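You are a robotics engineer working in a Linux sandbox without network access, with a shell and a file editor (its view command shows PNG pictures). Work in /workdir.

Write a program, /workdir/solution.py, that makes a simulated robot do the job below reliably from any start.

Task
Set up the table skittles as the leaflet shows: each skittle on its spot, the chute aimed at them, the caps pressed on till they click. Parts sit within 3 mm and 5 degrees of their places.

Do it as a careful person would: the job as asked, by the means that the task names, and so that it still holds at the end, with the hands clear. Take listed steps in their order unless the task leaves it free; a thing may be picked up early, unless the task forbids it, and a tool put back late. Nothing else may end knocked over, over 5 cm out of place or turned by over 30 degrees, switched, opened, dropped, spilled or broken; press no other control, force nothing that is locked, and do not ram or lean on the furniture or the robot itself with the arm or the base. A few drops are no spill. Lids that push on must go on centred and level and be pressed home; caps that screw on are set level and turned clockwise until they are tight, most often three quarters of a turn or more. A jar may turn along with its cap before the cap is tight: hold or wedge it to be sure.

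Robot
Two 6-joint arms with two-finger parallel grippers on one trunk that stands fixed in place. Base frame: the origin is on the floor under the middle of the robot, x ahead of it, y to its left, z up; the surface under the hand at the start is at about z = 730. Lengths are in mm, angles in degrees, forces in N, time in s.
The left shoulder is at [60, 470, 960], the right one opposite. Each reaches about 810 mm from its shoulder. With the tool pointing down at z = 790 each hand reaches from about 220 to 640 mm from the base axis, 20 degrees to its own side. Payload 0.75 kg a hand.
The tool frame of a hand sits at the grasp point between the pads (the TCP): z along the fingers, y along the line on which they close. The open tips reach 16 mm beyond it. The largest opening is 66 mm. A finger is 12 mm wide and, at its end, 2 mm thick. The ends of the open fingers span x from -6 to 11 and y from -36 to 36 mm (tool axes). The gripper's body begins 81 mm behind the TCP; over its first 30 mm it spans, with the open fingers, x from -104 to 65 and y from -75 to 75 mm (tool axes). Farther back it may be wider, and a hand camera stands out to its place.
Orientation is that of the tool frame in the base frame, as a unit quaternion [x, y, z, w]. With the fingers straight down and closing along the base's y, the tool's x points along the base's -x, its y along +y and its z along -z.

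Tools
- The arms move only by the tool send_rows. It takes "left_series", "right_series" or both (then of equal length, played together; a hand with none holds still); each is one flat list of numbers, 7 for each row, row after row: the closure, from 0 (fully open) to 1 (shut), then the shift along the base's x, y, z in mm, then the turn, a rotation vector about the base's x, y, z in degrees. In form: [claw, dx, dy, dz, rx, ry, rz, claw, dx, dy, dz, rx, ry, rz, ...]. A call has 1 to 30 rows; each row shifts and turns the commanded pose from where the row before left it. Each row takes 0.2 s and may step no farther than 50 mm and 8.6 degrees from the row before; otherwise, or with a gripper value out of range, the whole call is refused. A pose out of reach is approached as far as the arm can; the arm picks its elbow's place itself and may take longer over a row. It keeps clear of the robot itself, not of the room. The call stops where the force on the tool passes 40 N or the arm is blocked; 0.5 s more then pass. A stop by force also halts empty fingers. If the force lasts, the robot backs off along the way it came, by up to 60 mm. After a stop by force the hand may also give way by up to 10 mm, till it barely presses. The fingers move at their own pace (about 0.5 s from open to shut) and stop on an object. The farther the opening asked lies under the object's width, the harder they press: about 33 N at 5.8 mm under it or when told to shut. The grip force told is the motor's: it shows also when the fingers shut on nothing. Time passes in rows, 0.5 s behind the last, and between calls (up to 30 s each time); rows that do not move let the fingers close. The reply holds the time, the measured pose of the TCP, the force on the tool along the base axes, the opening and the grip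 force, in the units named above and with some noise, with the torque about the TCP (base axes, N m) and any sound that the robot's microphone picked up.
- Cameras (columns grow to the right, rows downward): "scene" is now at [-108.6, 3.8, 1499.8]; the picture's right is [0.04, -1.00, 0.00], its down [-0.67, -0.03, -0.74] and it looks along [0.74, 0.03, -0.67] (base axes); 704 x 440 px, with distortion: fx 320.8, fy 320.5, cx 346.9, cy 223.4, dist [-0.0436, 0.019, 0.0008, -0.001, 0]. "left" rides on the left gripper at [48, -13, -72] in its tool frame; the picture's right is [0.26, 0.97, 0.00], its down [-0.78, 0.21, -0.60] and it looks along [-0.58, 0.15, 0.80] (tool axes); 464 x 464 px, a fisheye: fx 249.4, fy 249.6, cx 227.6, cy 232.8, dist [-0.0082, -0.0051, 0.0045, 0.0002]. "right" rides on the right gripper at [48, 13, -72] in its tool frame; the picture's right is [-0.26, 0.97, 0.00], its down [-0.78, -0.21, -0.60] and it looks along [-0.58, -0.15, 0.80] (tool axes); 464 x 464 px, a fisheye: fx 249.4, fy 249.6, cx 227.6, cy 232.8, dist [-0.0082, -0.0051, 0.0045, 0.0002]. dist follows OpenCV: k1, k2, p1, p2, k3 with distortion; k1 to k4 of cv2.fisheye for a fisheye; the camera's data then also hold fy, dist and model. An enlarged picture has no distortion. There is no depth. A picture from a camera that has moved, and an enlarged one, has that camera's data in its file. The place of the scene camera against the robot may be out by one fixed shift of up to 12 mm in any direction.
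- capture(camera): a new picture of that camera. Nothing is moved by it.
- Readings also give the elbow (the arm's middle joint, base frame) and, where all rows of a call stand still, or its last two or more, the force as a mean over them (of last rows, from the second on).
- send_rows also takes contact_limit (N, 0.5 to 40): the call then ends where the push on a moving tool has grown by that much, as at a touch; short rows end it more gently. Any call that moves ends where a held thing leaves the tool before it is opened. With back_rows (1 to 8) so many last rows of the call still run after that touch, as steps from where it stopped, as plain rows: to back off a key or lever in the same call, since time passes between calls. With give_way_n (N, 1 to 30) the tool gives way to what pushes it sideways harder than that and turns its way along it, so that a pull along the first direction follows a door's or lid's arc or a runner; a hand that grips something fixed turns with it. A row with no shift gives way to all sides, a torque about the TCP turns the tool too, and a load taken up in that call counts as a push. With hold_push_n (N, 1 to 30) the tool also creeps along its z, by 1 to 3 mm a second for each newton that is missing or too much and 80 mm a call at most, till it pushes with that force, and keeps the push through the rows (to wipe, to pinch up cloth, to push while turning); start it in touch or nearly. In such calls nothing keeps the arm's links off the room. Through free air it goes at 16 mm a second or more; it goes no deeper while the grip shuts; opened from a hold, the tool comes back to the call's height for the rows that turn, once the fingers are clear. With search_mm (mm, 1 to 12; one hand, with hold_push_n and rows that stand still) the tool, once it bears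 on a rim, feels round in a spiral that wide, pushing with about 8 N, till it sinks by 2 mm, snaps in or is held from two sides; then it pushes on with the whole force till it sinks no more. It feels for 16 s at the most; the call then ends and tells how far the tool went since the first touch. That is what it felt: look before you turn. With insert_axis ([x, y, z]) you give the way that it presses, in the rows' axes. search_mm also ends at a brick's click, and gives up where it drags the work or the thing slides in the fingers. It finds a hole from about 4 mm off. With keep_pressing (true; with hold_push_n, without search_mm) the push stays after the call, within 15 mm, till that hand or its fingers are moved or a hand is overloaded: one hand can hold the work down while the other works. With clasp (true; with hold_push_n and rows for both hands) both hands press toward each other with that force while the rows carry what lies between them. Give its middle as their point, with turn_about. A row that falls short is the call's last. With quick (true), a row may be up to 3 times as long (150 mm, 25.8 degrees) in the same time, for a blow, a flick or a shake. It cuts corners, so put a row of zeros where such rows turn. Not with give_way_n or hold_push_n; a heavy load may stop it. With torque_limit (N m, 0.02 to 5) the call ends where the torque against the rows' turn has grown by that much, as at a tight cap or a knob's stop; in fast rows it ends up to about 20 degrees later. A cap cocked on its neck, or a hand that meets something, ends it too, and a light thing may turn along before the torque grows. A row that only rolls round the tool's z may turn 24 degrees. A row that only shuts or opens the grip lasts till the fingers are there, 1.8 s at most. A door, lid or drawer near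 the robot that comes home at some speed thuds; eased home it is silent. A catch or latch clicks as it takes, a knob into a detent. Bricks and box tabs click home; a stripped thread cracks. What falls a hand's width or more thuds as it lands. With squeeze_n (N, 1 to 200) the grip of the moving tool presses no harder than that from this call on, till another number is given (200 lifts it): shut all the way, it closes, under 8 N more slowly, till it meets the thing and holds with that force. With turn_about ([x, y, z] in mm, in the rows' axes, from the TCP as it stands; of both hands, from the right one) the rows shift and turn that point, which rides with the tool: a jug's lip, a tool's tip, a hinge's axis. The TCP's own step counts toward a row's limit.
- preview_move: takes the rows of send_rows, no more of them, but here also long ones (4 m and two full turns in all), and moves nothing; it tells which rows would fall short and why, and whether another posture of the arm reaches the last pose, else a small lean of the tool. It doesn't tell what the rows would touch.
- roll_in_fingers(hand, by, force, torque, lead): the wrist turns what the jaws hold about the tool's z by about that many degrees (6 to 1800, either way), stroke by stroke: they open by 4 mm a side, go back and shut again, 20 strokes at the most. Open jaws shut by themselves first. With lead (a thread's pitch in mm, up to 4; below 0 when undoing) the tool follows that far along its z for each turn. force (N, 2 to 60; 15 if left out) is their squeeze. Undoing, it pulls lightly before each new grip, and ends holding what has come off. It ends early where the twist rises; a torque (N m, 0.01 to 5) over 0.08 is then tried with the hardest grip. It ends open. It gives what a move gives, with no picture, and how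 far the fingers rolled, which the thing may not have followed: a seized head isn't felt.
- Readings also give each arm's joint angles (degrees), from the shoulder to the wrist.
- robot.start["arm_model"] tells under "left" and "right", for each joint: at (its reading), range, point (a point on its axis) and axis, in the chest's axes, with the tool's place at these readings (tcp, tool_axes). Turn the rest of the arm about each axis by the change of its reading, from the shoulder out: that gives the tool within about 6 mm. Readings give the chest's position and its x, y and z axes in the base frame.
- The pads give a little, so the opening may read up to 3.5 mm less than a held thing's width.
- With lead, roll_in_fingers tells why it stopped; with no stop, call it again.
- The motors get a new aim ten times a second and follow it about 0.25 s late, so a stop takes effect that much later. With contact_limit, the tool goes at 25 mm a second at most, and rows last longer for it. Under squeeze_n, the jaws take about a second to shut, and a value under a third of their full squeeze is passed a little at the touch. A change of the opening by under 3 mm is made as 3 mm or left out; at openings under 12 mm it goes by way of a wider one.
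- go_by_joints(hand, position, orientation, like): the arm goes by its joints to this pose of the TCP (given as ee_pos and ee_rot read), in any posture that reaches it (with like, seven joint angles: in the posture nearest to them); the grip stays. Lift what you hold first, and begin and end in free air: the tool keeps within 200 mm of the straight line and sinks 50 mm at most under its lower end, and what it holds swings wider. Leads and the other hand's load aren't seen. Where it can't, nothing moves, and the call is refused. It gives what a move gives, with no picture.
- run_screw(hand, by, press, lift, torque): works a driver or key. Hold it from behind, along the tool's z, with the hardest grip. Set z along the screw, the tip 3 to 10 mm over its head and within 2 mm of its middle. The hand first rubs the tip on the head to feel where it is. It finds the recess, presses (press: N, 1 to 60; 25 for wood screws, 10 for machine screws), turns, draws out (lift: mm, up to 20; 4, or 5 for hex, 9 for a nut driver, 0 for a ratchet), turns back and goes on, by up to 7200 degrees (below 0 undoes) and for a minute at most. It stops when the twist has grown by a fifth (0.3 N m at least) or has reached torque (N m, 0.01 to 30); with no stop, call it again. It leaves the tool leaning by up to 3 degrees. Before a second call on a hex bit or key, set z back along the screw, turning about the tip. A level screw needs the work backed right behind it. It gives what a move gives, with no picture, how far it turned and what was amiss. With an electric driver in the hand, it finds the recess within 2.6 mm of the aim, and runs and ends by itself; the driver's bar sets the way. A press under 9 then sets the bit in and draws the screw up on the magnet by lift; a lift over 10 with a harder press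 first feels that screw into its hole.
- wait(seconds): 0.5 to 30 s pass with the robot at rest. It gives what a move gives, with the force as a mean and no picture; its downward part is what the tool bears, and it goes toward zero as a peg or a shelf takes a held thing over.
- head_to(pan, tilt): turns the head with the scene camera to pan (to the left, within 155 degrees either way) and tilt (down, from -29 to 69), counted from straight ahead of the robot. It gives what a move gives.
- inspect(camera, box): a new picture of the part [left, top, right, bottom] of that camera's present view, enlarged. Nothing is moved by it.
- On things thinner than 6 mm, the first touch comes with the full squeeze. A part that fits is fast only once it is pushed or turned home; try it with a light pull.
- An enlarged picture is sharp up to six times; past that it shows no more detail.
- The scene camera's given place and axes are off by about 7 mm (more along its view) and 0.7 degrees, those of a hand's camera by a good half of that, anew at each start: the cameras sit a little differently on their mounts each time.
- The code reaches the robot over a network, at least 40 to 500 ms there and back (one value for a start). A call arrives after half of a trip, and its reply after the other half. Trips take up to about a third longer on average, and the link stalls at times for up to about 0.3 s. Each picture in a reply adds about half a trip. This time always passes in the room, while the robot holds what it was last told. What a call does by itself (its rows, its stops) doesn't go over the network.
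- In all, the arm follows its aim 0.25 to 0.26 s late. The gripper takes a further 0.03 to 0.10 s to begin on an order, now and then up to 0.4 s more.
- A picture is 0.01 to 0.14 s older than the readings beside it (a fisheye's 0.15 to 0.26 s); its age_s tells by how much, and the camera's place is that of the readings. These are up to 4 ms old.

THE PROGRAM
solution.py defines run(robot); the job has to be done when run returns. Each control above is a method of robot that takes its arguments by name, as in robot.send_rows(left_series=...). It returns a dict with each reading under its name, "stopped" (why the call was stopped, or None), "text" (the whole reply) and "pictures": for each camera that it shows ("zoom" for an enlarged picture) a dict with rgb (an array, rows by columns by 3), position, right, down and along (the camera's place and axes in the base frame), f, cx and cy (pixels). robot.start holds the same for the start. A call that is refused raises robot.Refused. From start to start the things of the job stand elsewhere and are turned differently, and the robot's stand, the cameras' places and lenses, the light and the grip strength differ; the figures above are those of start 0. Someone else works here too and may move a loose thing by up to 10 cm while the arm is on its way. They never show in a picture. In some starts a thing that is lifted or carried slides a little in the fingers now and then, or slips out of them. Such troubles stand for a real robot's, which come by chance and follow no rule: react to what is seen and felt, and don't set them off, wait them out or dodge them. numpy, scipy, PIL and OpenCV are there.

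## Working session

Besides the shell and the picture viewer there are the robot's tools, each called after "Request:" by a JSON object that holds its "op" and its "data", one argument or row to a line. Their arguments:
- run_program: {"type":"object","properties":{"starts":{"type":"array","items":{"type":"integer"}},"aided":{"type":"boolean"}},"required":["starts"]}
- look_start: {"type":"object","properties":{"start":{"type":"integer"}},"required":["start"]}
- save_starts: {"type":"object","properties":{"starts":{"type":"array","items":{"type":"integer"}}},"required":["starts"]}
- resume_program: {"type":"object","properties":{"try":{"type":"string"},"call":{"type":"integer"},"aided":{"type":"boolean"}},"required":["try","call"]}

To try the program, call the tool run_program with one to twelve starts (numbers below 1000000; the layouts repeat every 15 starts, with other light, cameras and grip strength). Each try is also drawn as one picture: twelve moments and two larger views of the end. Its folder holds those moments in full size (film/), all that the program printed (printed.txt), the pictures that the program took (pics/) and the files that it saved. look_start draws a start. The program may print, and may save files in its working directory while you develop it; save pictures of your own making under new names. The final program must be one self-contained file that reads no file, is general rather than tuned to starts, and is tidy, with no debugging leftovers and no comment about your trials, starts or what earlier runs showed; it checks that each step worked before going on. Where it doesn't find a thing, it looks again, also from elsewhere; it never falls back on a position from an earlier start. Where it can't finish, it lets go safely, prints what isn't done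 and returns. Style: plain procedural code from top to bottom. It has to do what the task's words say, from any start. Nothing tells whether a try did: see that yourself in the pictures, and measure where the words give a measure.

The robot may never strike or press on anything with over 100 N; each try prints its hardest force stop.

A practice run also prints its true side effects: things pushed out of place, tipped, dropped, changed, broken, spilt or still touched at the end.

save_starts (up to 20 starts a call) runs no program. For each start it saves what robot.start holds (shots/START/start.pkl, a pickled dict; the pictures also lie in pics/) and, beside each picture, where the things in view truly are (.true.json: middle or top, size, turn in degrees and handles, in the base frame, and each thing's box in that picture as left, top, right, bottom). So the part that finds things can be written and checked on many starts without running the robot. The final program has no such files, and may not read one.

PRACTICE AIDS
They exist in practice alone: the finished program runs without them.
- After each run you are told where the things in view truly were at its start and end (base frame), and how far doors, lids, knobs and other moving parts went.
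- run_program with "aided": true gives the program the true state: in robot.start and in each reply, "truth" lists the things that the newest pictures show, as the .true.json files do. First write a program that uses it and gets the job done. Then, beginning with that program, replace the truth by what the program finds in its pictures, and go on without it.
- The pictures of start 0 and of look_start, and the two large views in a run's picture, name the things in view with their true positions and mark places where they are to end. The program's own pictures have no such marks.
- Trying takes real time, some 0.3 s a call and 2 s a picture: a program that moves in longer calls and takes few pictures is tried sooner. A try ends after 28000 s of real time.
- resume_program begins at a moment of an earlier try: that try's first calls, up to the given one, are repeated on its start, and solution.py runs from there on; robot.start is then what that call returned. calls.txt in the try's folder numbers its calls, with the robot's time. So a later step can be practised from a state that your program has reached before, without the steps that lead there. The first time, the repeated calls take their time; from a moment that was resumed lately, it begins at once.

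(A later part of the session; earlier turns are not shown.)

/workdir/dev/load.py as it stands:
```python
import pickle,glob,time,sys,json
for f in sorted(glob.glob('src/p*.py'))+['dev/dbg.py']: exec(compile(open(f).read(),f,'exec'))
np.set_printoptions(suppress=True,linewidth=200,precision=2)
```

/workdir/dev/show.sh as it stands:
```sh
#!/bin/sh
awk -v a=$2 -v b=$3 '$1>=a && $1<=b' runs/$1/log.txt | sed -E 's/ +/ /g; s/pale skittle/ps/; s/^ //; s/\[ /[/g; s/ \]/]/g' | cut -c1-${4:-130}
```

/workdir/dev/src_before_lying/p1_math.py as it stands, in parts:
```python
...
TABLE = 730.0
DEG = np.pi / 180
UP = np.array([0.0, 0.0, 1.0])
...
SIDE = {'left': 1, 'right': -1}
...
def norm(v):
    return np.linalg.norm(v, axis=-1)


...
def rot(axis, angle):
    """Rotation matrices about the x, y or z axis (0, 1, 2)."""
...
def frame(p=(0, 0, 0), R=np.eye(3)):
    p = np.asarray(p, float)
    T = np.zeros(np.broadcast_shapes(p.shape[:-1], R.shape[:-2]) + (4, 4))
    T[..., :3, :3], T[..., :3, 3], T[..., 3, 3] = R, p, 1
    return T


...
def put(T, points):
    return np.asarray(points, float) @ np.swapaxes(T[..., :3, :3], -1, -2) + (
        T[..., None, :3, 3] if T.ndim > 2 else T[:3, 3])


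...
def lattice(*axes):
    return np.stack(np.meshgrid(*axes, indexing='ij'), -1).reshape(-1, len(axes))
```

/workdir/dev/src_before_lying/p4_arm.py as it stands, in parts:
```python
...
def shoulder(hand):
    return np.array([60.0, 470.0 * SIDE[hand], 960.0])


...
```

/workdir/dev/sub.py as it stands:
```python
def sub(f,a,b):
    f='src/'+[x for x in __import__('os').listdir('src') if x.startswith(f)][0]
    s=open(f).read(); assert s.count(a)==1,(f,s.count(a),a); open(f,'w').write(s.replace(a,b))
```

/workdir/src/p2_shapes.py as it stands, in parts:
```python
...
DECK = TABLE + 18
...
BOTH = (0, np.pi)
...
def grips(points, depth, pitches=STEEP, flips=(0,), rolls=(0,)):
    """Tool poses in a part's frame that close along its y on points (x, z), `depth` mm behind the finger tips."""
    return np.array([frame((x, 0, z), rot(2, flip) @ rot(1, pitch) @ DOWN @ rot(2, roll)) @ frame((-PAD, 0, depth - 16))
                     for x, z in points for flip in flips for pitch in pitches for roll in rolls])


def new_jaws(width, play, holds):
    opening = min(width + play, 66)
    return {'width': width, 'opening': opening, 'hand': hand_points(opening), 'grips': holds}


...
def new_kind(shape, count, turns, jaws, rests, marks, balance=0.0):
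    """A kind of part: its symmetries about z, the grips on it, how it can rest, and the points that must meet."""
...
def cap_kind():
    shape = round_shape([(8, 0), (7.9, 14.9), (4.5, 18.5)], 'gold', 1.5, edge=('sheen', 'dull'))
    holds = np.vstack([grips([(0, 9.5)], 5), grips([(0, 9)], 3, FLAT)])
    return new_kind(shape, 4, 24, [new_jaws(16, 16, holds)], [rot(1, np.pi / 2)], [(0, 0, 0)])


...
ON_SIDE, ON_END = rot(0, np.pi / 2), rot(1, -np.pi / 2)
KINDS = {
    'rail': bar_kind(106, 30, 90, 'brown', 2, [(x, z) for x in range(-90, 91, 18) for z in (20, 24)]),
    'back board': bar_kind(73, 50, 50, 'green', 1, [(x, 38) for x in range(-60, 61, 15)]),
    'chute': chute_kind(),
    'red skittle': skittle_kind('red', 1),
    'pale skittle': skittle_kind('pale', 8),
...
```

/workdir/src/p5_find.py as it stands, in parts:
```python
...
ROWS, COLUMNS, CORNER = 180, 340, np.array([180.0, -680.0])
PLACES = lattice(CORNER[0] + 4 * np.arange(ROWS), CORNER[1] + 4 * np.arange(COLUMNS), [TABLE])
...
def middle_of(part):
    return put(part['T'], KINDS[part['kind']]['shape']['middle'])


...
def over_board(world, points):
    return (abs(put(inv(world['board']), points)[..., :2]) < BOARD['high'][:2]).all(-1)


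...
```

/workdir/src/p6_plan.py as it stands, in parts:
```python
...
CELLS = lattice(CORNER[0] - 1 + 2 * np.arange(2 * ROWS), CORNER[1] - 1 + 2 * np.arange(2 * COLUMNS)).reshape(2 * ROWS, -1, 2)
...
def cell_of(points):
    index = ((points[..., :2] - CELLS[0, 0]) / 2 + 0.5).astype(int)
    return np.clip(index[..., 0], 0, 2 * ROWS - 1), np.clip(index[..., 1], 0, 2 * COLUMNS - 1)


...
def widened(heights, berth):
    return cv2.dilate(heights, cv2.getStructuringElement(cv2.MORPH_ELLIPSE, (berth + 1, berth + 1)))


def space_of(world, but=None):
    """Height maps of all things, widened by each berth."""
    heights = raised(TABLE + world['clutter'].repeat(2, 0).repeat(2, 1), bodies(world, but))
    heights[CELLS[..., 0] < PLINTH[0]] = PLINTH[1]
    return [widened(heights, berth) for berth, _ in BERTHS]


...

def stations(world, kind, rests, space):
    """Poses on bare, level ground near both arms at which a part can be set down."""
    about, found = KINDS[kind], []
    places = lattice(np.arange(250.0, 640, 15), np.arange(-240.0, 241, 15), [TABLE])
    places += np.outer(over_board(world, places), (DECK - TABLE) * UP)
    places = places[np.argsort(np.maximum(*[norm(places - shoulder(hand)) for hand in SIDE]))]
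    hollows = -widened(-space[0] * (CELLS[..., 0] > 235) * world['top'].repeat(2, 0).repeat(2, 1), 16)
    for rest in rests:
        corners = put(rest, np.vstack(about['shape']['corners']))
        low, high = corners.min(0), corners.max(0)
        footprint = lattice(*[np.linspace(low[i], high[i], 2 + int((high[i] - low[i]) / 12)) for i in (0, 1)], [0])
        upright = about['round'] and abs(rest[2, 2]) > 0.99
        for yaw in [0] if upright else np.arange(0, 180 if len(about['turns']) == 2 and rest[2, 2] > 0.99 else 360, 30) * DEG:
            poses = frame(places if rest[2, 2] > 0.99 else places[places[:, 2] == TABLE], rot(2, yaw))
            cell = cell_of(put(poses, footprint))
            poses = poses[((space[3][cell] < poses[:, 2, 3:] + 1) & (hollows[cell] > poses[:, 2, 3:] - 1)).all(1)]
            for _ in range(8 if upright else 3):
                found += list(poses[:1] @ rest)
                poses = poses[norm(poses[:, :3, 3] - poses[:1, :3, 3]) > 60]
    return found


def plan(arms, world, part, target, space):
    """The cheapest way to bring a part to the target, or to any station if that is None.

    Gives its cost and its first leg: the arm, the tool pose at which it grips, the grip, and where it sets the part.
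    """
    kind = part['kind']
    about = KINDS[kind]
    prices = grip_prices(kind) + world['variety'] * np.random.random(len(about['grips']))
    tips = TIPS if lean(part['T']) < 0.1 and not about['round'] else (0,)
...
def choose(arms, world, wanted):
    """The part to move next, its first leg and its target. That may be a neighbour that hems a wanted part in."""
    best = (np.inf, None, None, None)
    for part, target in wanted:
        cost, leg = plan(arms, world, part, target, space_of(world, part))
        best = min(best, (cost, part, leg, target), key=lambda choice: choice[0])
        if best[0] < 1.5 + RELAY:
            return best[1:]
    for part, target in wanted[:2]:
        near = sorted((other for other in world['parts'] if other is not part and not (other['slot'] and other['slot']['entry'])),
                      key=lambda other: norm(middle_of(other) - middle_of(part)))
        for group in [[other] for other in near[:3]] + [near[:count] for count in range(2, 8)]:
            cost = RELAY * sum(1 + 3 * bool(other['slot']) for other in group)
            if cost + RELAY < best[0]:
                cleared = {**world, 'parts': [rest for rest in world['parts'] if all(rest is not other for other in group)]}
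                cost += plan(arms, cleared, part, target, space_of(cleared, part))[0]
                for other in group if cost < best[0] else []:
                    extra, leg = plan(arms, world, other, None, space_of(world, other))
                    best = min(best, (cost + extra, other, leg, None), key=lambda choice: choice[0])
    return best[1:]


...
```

View /workdir/v/see.jpg

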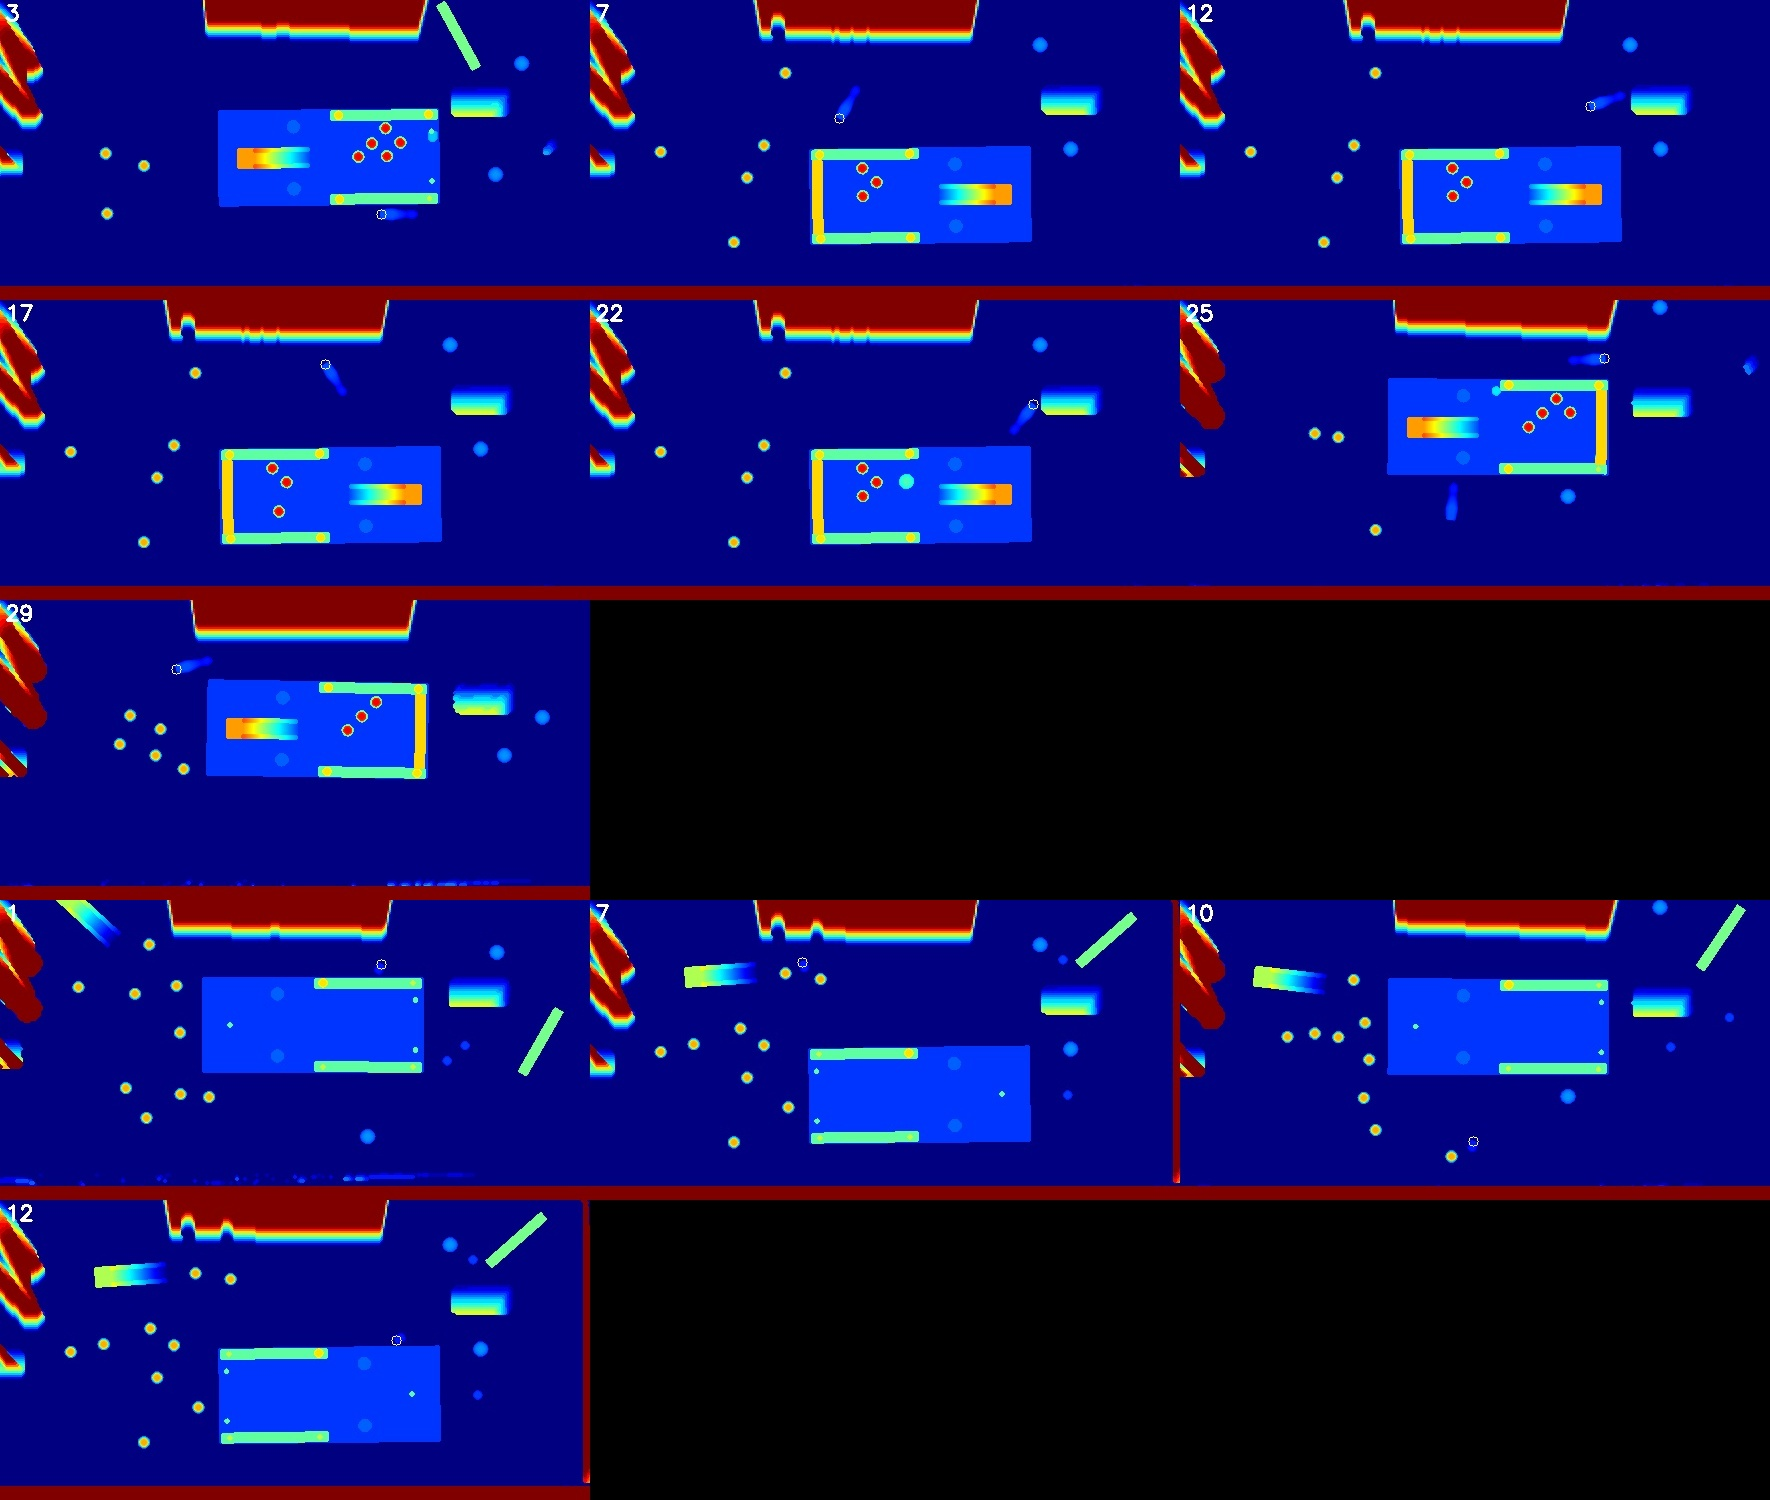

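```bash
cd /workdir && export OMP_NUM_THREADS=1 OPENBLAS_NUM_THREADS=1 && python - <<'EOF'
exec(open('dev/sub.py').read())
s=open('src/p6_plan.py').read()
a=s.index('def stations('); b=s.index('def plan(')
s=s[:a]+'''def stations(world, kind, rests, space):
    """Poses on bare, level ground at which a part can be set down: most between the arms, some before each."""
    about, found = KINDS[kind], []
    places = lattice(np.arange(250.0, 640, 15), np.arange(-405.0, 406, 15), [TABLE])
    places += np.outer(over_board(world, places), (DECK - TABLE) * UP)
    between = np.maximum(*[norm(places - shoulder(hand)) for hand in SIDE])
    before = [norm(places - (380, 300 * side, TABLE)) for side in SIDE.values()]
    hollows = -widened(-space[0] * (CELLS[..., 0] > 235) * world['top'].repeat(2, 0).repeat(2, 1), 16)
    for rest in rests:
        corners = put(rest, np.vstack(about['shape']['corners']))
        low, high = corners.min(0), corners.max(0)
        footprint = lattice(*[np.linspace(low[i], high[i], 2 + int((high[i] - low[i]) / 12)) for i in (0, 1)], [0])
        upright = rest[2, 2] > 0.99
        yaws = np.arange(0, 2 * np.pi / (len(about['turns']) if upright else 1) - 0.01, 30 * DEG)
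        for yaw in yaws:
            poses = frame(places, rot(2, yaw))
            cell = cell_of(put(poses, footprint))
            free = ((space[3][cell] < places[:, 2:] + 1) & (hollows[cell] > places[:, 2:] - 1)).all(1)
            free &= upright | (places[:, 2] == TABLE)
            for distances in [between] * 7 + before * 2 if len(yaws) == 1 else [between] * 2 + before:
                if free.any():
                    best = np.where(free, distances, np.inf).argmin()
                    found.append(poses[best] @ rest)
                    free &= norm(places - places[best]) > 60
    return found


'''+s[b:]
open('src/p6_plan.py','w').write(s)
sub('p6','''        near = sorted((other for other in world['parts'] if other is not part and not (other['slot'] and other['slot']['entry'])),
                      key=lambda other: norm(middle_of(other) - middle_of(part)))
        for group in [[other] for other in near[:3]] + [near[:count] for count in range(2, 8)]:
''','''        middle, room = middle_of(part), KINDS[part['kind']]['shape']['radius'] + 110
        near = sorted((other for other in world['parts'] if other is not part and norm(middle_of(other) - middle) < room
                       and not (other['slot'] and other['slot']['entry'])), key=lambda other: norm(middle_of(other) - middle))
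        elsewhere = {**world, 'top': world['top'] * (norm(PLACES - middle) > room + 30).reshape(ROWS, -1)}
        for group in [[other] for other in near[:3]] + [near[:count + 1] for count in range(1, len(near))]:
''')
sub('p6',"plan(arms, world, other, None, space_of(world, other))","plan(arms, elsewhere, other, None, space_of(world, other))")
sub('p2',"""    return new_kind(shape, 4, 24, [new_jaws(16, 16, holds)], [rot(1, np.pi / 2)], [(0, 0, 0)])""",
"""    endways = frame(9.25 * UP, ON_SIDE.T) @ grips([(0, 0)], 3, [0])
    return new_kind(shape, 4, 24, [new_jaws(16, 16, holds), new_jaws(18.5, 12, endways)], [rot(1, np.pi / 2)], [(0, 0, 0)])""")
sub('p2',"grips([(0, 0)], 3, [0])","grips([(0, 0)], 3, [0], BOTH)")
EOF
dev/show.sh 020_start4 548 562; dev/show.sh 020_start4 628 642;  dev/show.sh 020_start4 660 680
```

```text
548 1184 lower 10 miss [1. 1.3 3.2] rot 0.5 F [2.7 0.5 8.]
548 1184 sink [2.2 2.5]
549 1186 lower 13 miss [0.5 1. 2.9] rot 0.3 F [1.6 -0.2 8.1]
549 1186 sink [1.4 2.2]
550 1188 lower 13 miss [1.1 0.5 2.1] rot 0.4 F [1.1 -0.1 7.5]
550 1188 sink [1.6 1.5]
551 1190 lower 13 miss [-0.5 0.4 1.1] rot 0.1 F [1.8 -0.6 8.6]
551 1190 sink [0.8 0.4]
552 1190 fit ps share 0.75 sight 0.58 n 24 [-0.2 -0.9 -0.] [0.6 -0.8 -0.]
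552 1190 fit ps share 0.85 sight 0.59 n 27 [-1.4 0.1 0.7] [-0.4 -0.3 0.1]
552 1190 in hand [-0.4 0.3 -6.6] [0. 1.1 0.] open 12.2
552 1190 fit board share 0.58 sight 0.25 n 77 [-0.9 -0.2 0.3] [-0. 0. 0.]
552 1190 seen [-1.2 1.3 0.9]
553 1193 lower 13 miss [-0.7 -1.8 1.2] rot 0.1 F [-5.7 -3.1 7.3]
553 1193 sink [2. 0.5]
554 1195 lower 13 miss [0.5 1.5 0.] rot 0.6 F [-2. -1.7 12.3]
554 1195 sink [2.1 -0.7]
555 1197 lower 13 miss [0.8 0.3 0.2] rot 0.4 F [-5.1 -2.8 7.]
555 1197 sink [1. -0.5]
556 1197 fit ps share 0.73 sight 0.68 n 35 [-0.8 -1.2 0.] [0.4 -0.8 0.]
556 1197 fit ps share 0.71 sight 0.50 n 16 [-0.9 -1.1 0.] [-0. 0.7 0.1]
556 1197 in hand [-0.6 -0.3 -6.7] [0. 0.9 -0.] open 12.0
556 1197 fit board share 0.54 sight 0.24 n 71 [-0.8 -0.3 0.1] [-0. -0. -0.]
556 1197 seen [0. 1.2 -0.5]
556 1197 release [1.2 -0.5] F [-5.1 -2.8 7.]
557 1198 fingers 34 33.8 F [2.1 0.2 1.7]
559 1201 fit board share 0.61 sight 0.31 n 102 [-0.2 0.1 0.2] [-0.1 0. 0.]
559 1201 fit ps share 0.51 sight 0.87 n 21 [1.2 -2.2 0.] [0. -0. 0.]
559 1201 PRINT the ps does not sit in its place
628 1368 lower 10 miss [0.2 -0.5 -0.3] rot 0.2 F [0. -0.2 1.5]
628 1368 sink [0.6 -1.]
629 1368 fit ps share 0.88 sight 0.43 n 18 [0.1 0.1 -0.] [-0.2 0. -0.]
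629 1368 in hand [-0.3 -0.2 -0.8] [0. 15.2 -0.] open 13.1
629 1368 fit board share 0.96 sight 0.11 n 55 [-0.7 0.2 0.1] [-0.2 0. -0.]
629 1368 seen [1.7 0.8 -0.6]
630 1370 lower 13 miss [0.6 -0.5 0.6] rot 0.2 F [-0.6 0. 1.4]
630 1370 sink [1. -0.]
631 1370 fit ps share 0.80 sight 0.44 n 17 [0.1 0.2 -0.] [-0.3 0. -0.]
631 1370 fit ps share 0.79 sight 0.40 n 15 [-0.2 0.1 0.] [-0.8 -0.8 -0.1]
631 1370 in hand [-0.3 -0.4 -0.8] [-0. 15.2 -0.1] open 13.1
631 1370 fit board share 0.80 sight 0.10 n 45 [-0.5 -0.1 -0.2] [-0.2 0. -0.1]
631 1370 seen [1.6 1. 0.9]
632 1373 lower 13 miss [-0.1 0.7 0.2] rot 0.2 F [1.3 2. 1.1]
632 1373 sink [0.8 -0.5]
633 1373 fit ps share 0.88 sight 0.42 n 18 [-0. 0.2 -0.] [-0.3 -0.1 -0.]
633 1373 in hand [-0.4 -0.3 -0.8] [-0. 15.3 -0.1] open 13.1
633 1373 fit board share 0.91 sight 0.11 n 53 [-0.5 0.2 -0.2] [-0.2 0. -0.]
633 1373 seen [0.8 1.8 -0.2]
634 1375 lower 13 miss [-0.8 -0. 2.1] rot 0.5 F [-0.5 0.3 1.1]
635 1376 lower 0 miss [-0.5 -0.3 1.3] rot 0.3 F [0.4 -0.4 3.]
635 1376 sink [0.3 -1.4]
636 1376 fit ps share 0.89 sight 0.42 n 18 [-0. 0.2 -0.] [-0.3 -0.1 -0.]
636 1376 in hand [-0.4 -0.3 -0.8] [-0. 15.3 -0.1] open 13.1
636 1376 fit board share 0.97 sight 0.11 n 56 [-0.5 0.1 -0.1] [-0.2 0. 0.]
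636 1376 seen [1.3 1.2 -1.2]
636 1376 release [1.7 -1.2] F [0.4 -0.4 3.]
637 1378 fingers 34 34.0 F [-0.7 -1.8 1.5]
639 1380 fit board share 0.89 sight 0.19 n 91 [0. 0.1 0.6] [-0. -0. -0.1]
639 1380 fit ps share 0.10 sight 1.00 n 5 [-0.8 0.9 -0.] [0. -0. 0.]
639 1380 PRINT the ps does not sit in its place
660 1427 lower 13 miss [-0.1 -1.2 -0.1] rot 0.3 F [1.7 1.9 5.1]
660 1427 sink [1.5 -0.8]
661 1429 lower 13 miss [0.6 -0. -0.1] rot 0.2 F [0. 1.7 3.9]
661 1429 sink [0.7 -0.8]
662 1429 fit ps share 0.96 sight 0.52 n 23 [-0.3 0.5 0.1] [-0.1 0.3 0.]
662 1429 in hand [0.1 -0.3 -1.1] [-0.2 -0.3 -0.1] open 13.1
662 1429 fit board share 0.84 sight 0.13 n 59 [-0.6 -0.2 0.5] [-0.1 0.1 0.1]
662 1429 seen [1.5 1.9 -0.5]
663 1431 lower 13 miss [1.9 -1.2 -0.6] rot 0.5 F [2.6 3.3 7.]
663 1431 sink [2.7 -1.2]
664 1433 lower 13 miss [-1.4 -1.5 -0.7] rot 0.7 F [-2.4 -3.1 3.1]
664 1433 sink [2.8 -1.5]
665 1435 lower 13 miss [0.5 -0.7 -1.1] rot 0.2 F [1.4 0.9 5.2]
665 1435 sink [0.9 -1.8]
666 1435 fit ps share 0.77 sight 0.49 n 18 [0. 0.5 0.1] [-0.8 -0.1 -0.]
666 1435 fit ps share 1.00 sight 0.44 n 20 [-0.8 0.3 0.2] [0.1 -0.1 -0.]
666 1435 in hand [1.4 0.4 -4.4] [0.1 -3.1 0.1] open 12.9
666 1435 fit board share 0.87 sight 0.13 n 61 [-0.7 -0.1 0.7] [-0. 0.1 0.1]
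666 1435 seen [-0. 2.1 2.2]
667 1438 lower 13 miss [-0. -0.6 2.2] rot 0.2 F [-5.7 -5.9 4.5]
668 1439 lower 0 miss [0.4 -0.8 4.1] rot 0.2 F [-4.2 -5.5 6.]
668 1439 sink [1. 1.4]
669 1439 fit ps share 0.99 sight 0.47 n 21 [-0.1 0.2 0.] [0.2 0.3 0.]
669 1439 in hand [1.4 0.3 -4.4] [0.1 -3.5 0.1] open 12.9
669 1439 fit board share 0.86 sight 0.12 n 55 [-1. -0.1 0.5] [-0. 0.1 0.1]
669 1439 seen [1.7 0.4 1.8]
670 1441 lower 13 miss [1.8 0.2 1.8] rot 0.5 F [1.2 1.3 6.6]
670 1441 sink [2.2 1.1]
671 1443 lower 13 miss [-1. 0.3 1.7] rot 0.1 F [-0.7 -0.6 5.9]
671 1443 sink [1.2 1.]
672 1443 fit ps share 0.80 sight 0.47 n 17 [-0.1 0.2 0.1] [0. 0.2 0.]
672 1443 fit ps share 1.00 sight 0.40 n 18 [-0.6 0.3 -0.1] [-0.4 -0.8 -0.]
672 1443 in hand [2.1 0.7 -6.2] [0.4 -5.3 0.2] open 12.9
672 1443 fit board share 0.87 sight 0.12 n 58 [-0.7 -0.2 0.8] [-0. 0.1 0.1]
672 1443 seen [-1.5 2.3 3.4]
672 1443 release [2.8 3.4] F [-0.7 -0.6 5.9]
673 1444 fingers 34 33.8 F [0.5 -0.3 1.2]
675 1447 fit board share 0.81 sight 0.28 n 124 [0. 0.1 0.1] [-0.1 0. 0.]
675 1447 fit ps share 0.81 sight 1.00 n 37 [-3.1 0.7 0.] [-0. 0. -0.]
675 1447 PRINT the ps does not sit in its place
```

```bash
cd /workdir && export OMP_NUM_THREADS=1 OPENBLAS_NUM_THREADS=1 && python dev/see.py 020_start4 2.2 130,110,330,320 552 556 559 629 636 639 662 672 675; dev/show.sh 020_start4 610 627 | grep -v "lower\|sink"
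```

```text
610 1307 SURVEY [528. -67.5] -89.9 missing [] fallen ['ps', 'pale skittle'] filled 8
610 1307 PICK ps right [389.7 196.8 766.] hold [8.5 0. 65.3] tilt 50 tip 0 q [63. 67. 44. 24. 22. 147.] -> [556.5 -154.8 748.] Tru
614 1336 fit ps share 0.81 sight 1.00 n 51 [-1.3 -0.2 0.2] [-0.2 -0.1 -0.]
616 1338 fit ps share 0.92 sight 1.00 n 64 [0.1 -0.1 0.3] [-0.1 0. -0.]
619 1344 fingers 0 13.1 F [-3.6 -5.8 1.5]
621 1346 fit ps share 0.85 sight 0.39 n 25 [-0.2 -0.6 -0.1] [0.8 0. 0.]
621 1346 fit ps share 0.97 sight 0.43 n 19 [-0.2 -0.4 -0.3] [0.4 0.1 0.1]
621 1346 in hand [-0.4 -0. -0.8] [0.2 15.2 0.1] open 13.1
621 1346 PUT q [42. 39. 87. -45. 32. -107.]
625 1363 fit ps share 0.82 sight 0.43 n 16 [0.1 0.1 -0.] [-0.2 0.1 -0.]
625 1363 fit ps share 0.76 sight 0.48 n 17 [-0.4 0.2 -0.6] [-0.3 -0.8 -0.]
625 1363 in hand [-0.3 -0.3 -0.7] [0. 15.1 -0.1] open 13.1
625 1363 fit board share 0.84 sight 0.13 n 59 [-0.5 0.2 -0.2] [-0.1 0. -0.1]
625 1363 seen [3.4 1.9 32.9]
627 1366 fit ps share 0.83 sight 0.43 n 17 [0.1 0.1 -0.] [-0.2 0.1 -0.]
627 1366 fit ps share 0.85 sight 0.48 n 20 [-0.2 0. -0.8] [-0.9 -1.1 -0.2]
627 1366 in hand [-0.2 -0.3 -0.7] [0. 15.1 -0.1] open 13.1
627 1366 fit board share 0.95 sight 0.11 n 54 [-0.5 0.1 -0.] [-0.2 0. -0.]
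627 1366 seen [1.6 1.3 12.6]
```

View /workdir/v/see.jpg

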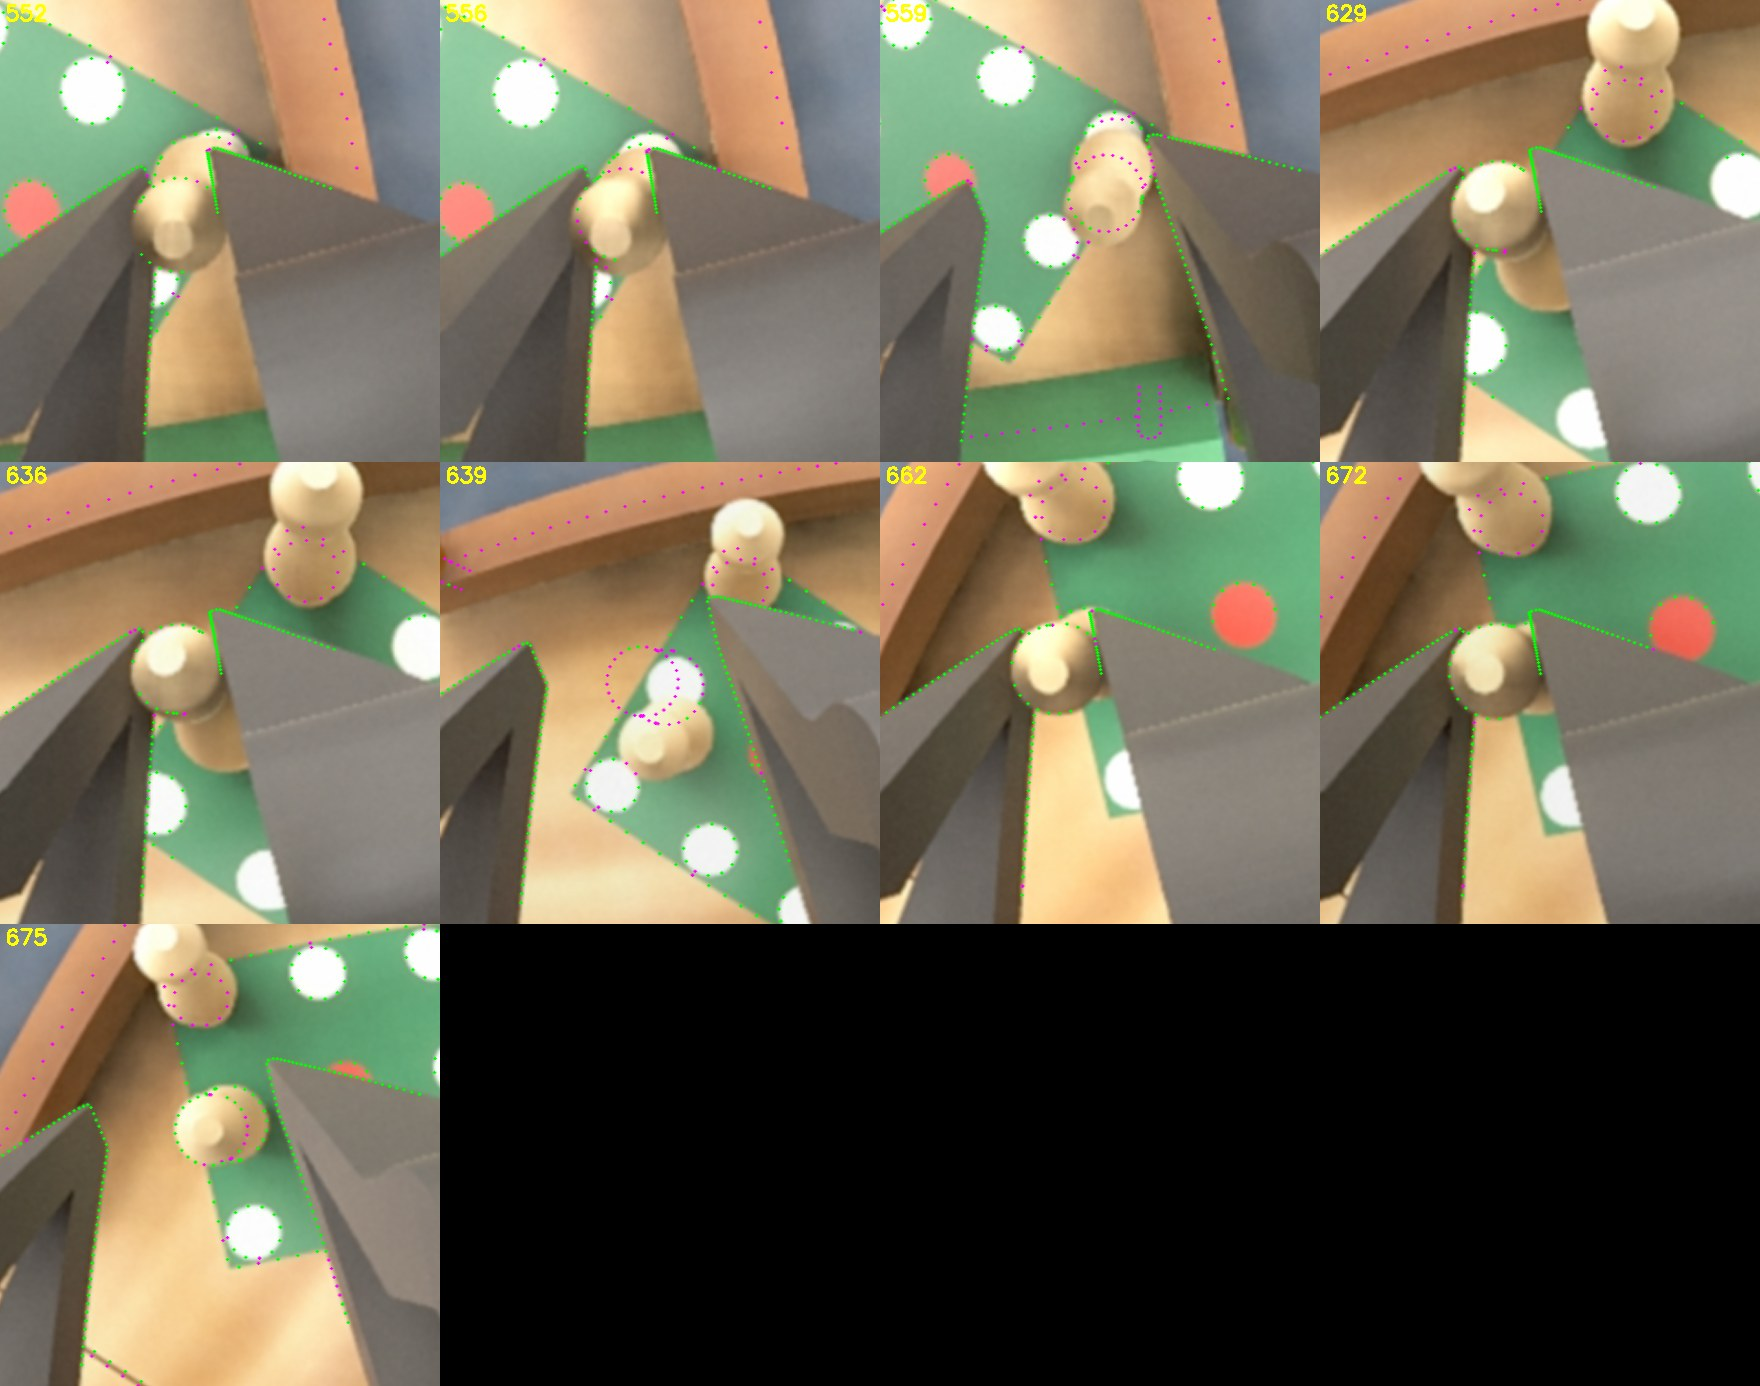

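```bash
cd /workdir && export OMP_NUM_THREADS=1 OPENBLAS_NUM_THREADS=1 && for r in 020_start3 020_start4 020_start5 020_start8; do echo == $r; awk '/PICK/{k=$4 $5; first=1; line=$1" "$4" tilt"; for(i=1;i<=NF;i++) if($i=="tilt") line=line" "$(i+1)} /in hand/{sub(/.*in hand/,""); gsub(/ +/," "); if(first){h0=$0; first=0}; h=$0} /release/{rel=$0; sub(/.*release/,"",rel); sub(/F.*/,"",rel)} /fit pale|fit red/{f=$0; sub(/.*share/,"",f); gsub(/ +/," ",f)} /PLACED|not sit/{if(k~/skittle/) print line, h0, "|", h, "| rel", rel, "|", substr(f,1,42), ($3=="PLACED"?"":"BAD")}' runs/$r/log.txt | sed 's/open //g; s/sight [0-9.]* n [0-9]*//; s/\[ /[/g; s/ \]/]/g'; done
```

```text
== 020_start3
584 pale tilt 25  [-0.1 -0.4 -1.5] [-0.3 0.3 -0.2] 13.0 |  [0. -0.3 -1.5] [-0.2 0.3 -0.1] 13.0 | rel  [0.7 -0.]  |  0.98  [0.2 -0.1 0.] [0. 
625 pale tilt 8  [-0.9 -0.3 -1.] [-0.1 -0.2 -0.] 13.0 |  [-1.1 -0.6 -0.9] [-0.7 0.3 -0.1] 12.5 | rel  [0.6 -0.4]  |  0.85  [-0.5 -0.6 0.] [-0. 
652 pale tilt 50  [-1.6 -0.1 0.2] [-0.4 0.2 -0.3] 13.0 |  [-2.5 -1. -1.4] [-0.5 1.1 -0.6] 12.2 | rel  [1.5 0.5]  |  0.88  [-0.1 -1.5 0.] [0. 
703 pale tilt 8  [-0.5 -0.2 -1.3] [0.1 -0. -0.] 13.0 |  [-0.5 -0.3 -1.3] [-0. 0.5 -0.] 13.0 | rel  [1.3 -0.4]  |  0.85  [0.9 0.6 0.] [0.1  
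747 red tilt 8  [-0.6 -0.5 -1.] [-0.5 -0.3 -0.1] 13.0 |  [-0.2 -0.3 -0.8] [-0.5 -0.6 -0.1] 13.0 | rel  [1.  -0.9]  |  0.94  [0.6 -1.2 0.] [0. 
772 pale tilt 32  [-1.3 -0.3 -1.5] [-0.2 0.4 -0.1] 12.7 |  [-1.8 -0.5 -1.7] [-0.4 0.5 -0.2] 12.7 | rel  [0.8 0.8]  |  0.94  [1.6 -0.1 0.] [-0. 
824 pale tilt 8  [-1.6 -0.4 -0.5] [-0.6 -0. -0.1] 13.0 |  [-1.7 -0.8 -0.5] [-1. -0.1 -0.1] 13.0 | rel  [1. -0.]  |  0.96  [0.5 0.9 0.] [-0. 0 
866 pale tilt 8  [-0.2 -0.2 -1.9] [-0.2 -0.3 -0.] 13.0 |  [0.1 -0.2 -1.8] [-0.1 0.1 -0.] 13.0 | rel  [1.1 -0.1]  |  0.90  [0.5 -1.2 0.] [0. 
== 020_start4
533 pale tilt 17  [-1. -0.3 -0.6] [-0.8 0.2 -0.2] 13.1 |  [-0.6 -0.3 -6.7] [0. 0.9 -0.] 12.0 | rel  [1.2 -0.5]  |  0.51  [1.2 -2.2 0.] [0. BAD
564 pale tilt 17  [-1.4 0.1 -1.5] [-0.4 -0. -0.1] 13.1 |  [0.3 0.9 -5.8] [0.9 -2.3 0.2] 12.9 | rel  [1.4 3.1]  |  0.87  [-1.9 -0.2 0.] [0. 
610 pale tilt 50  [-0.4 -0. -0.8] [0.2 15.2 0.1] 13.1 |  [-0.4 -0.3 -0.8] [-0. 15.3 -0.1] 13.1 | rel  [1.7 -1.2]  |  0.10  [-0.8 0.9 -0.] [0.  BAD
644 pale tilt 25  [0.2 -0.2 -1.1] [-0. 0.3 -0.] 13.1 |  [2.1 0.7 -6.2] [0.4 -5.3 0.2] 12.9 | rel  [2.8 3.4]  |  0.81  [-3.1 0.7 0.] [-0.  BAD
== 020_start5
533 pale tilt 8  [-1. -0.1 0.1] [0. -0.3 0.] 13.3 |  [-1. -0.2 -4.1] [-1.2 -2.4 -0.1] 12.6 | rel  [2.4 0.7]  |  0.82  [-2.5 1.4 0.] [-0.  BAD
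565 pale tilt 8  [-0.4 -0.1 -3.4] [0.8 0.4 0.1] 12.8 |  [-0.4 -0.1 -3.4] [1. 0.4 0.1] 12.8 | rel  [1.  -0.1]  |  0.89  [-0.5 -0.2 0.] [-0. 
588 pale tilt 25  [0.8 0.1 -2.2] [0. -0.3 0.] 12.9 |  [0.3 0.2 -2.6] [0.1 0.1 0.1] 12.6 | rel  [2.1 -0.8]  |  0.99  [-1. -2.9 0.] [0.  BAD
620 pale tilt 8  [-0.2 -0.1 -1.2] [0.3 0.8 0.] 13.0 |  [-0.2 -0.2 -1.2] [0. 1. -0.] 13.0 | rel  [0.2 0.1]  |  0.78  [-0.6 -0.3 0.] [-0. 
643 red tilt 8  [-0.3 -0. 0.4] [-0.6 -0.3 -0.] 13.5 |  [-1.5 0.3 0.] [1.2 0. 0.1] 13.0 | rel  [1.6 -1.2]  |  0.68  [0.3 -0.6 0.] [-0. 
673 pale tilt 8  [-0.6 -0.2 -2.] [0. -0.5 -0.] 13.0 |  [-2.4 0.3 -2.6] [0.2 0.4 0.] 12.4 | rel  [2.2 -1.2]  |  0.81  [-0.8 -1.4 0.] [-0. 
709 pale tilt 8  [0.3 -0.1 -0.8] [0. -0.4 -0.] 13.5 |  [-0.4 0.2 -1.] [0.4 0.5 0.] 13.2 | rel  [1.2 -0.3]  |  0.92  [-0.7 0.2 0.] [-0.  
735 pale tilt 25  [-0.6 0.1 -1.3] [0.2 -0. 0.1] 13.2 |  [-1.4 0.4 -1.9] [0.3 0.6 0.1] 12.6 | rel  [2.4 -1.4]  |  0.94  [-1.8 -1.7 0.] [0. BAD
775 pale tilt 17  [0.4 -0.2 -1.6] [-0.5 1. -0.1] 13.0 |  [0.5 -0.1 -1.6] [-0.5 1.1 -0.1] 13.0 | rel  [1.1 0.]  |  0.83  [1. 0.3 0.] [0. -0 
800 pale tilt 8  [-0. -0. -0.7] [-0. -0.3 -0.] 13.3 |  [-1.2 0.4 -1.] [1. -0.1 0.1] 12.9 | rel  [2.5 -1.3]  |  0.81  [-0.8 -1.9 0.] [-0. BAD
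832 pale tilt 8  [-0.8 -0.1 -1.6] [-0.7 -0.4 -0.1] 13.0 |  [-0.9 -0.1 -1.5] [-1.3 0.3 -0.1] 13.0 | rel  [0.9 0.2]  |  0.85  [-1.2 -0.3 0.] [-0. 
855 pale tilt 8  [-0.8 -0.1 -1.5] [-0.1 -0.1 -0.] 13.2 |  [-1.7 0. -4.1] [-1.2 -2.8 -0.1] 12.4 | rel  [2.1 -0.3]  |  0.80  [-1.7 0.2 0.] [-0.1 
888 pale tilt 8  [-0.2 -0.2 -1.2] [0. -0.2 -0.] 13.3 |  [-0.4 0. -2.8] [-1.8 -3. -0.1] 13.0 | rel  [1.5 0.6]  |  0.85  [-1.5 -0.1 0.] [-0. 
== 020_start8
388 pale tilt 8  [-0.7 -0.1 -0.7] [0. 0.3 -0.] 13.0 |  [-0.9 -0.2 -0.8] [0.1 1.3 -0.] 13.0 | rel  [1.6 0.]  |  0.87  [0.5 1.3 0.] [0.1  
420 pale tilt 37  [-2.1 0.1 -2.6] [0.2 0.9 0.1] 12.7 |  [-2.2 -0.1 -2.5] [-0.1 2. -0.1] 12.4 | rel  [1.4 1.2]  |  0.80  [-1.6 1. 0.] [-0. 0 
474 pale tilt 8  [-0.5 -0.1 -0.3] [-1. 0.2 -0.1] 13.0 |  [-0.3 -0.1 -0.3] [-1. 0.2 -0.1] 13.0 | rel  [0.4 0.5]  |  0.91  [0.6 -0. 0.] [0.  
516 pale tilt 8  [0.6 -0.1 -0.1] [-0.3 0.2 -0.] 13.3 |  [0.5 -0.2 -0.1] [-0.4 0.8 -0.] 13.3 | rel  [0.6 -0.1]  |  0.94  [-0.3 0.3 0.] [0.  
559 red tilt 8  [0.2 -0.1 -1.5] [-0.4 0.1 -0.] 12.7 |  [0.4 -0.1 -1.6] [0.2 0.5 0.] 12.7 | rel  [1.2 -0.6]  |  0.88  [1.1 -0.5 0.] [0. 
607 pale tilt 8  [-1.1 -0.3 -1.] [-0.4 0.4 -0.] 13.0 |  [-0.6 -0.4 -0.7] [-0.6 0.2 -0.1] 13.0 | rel  [1.1 -0.5]  |  0.87  [0.4 -0.3 0.] [-0. 
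648 pale tilt 8  [-1. -0.2 -1.1] [0.2 0.4 0.] 13.0 |  [-1.5 -0.1 -0.9] [-0.4 1.1 -0.] 12.4 | rel  [0.9 -1.1]  |  0.96  [-0.8 -0.8 0.] [0. 
690 pale tilt 8  [-1.1 -0.1 -0.3] [-0.4 0.3 -0.] 13.0 |  [-1.1 -0.2 -0.3] [-0.5 0.1 -0.] 13.0 | rel  [0.2 -0.2]  |  0.90  [0.4 -0.1 0.] [-0. 
733 pale tilt 8  [-1. -0. -1.2] [0. 0.1 0.] 13.0 |  [-1. -0.1 -1.1] [-0.4 -0.3 -0.] 13.0 | rel  [1.2 -0.]  |  0.89  [0.3 -0.9 0.] [0. 
```

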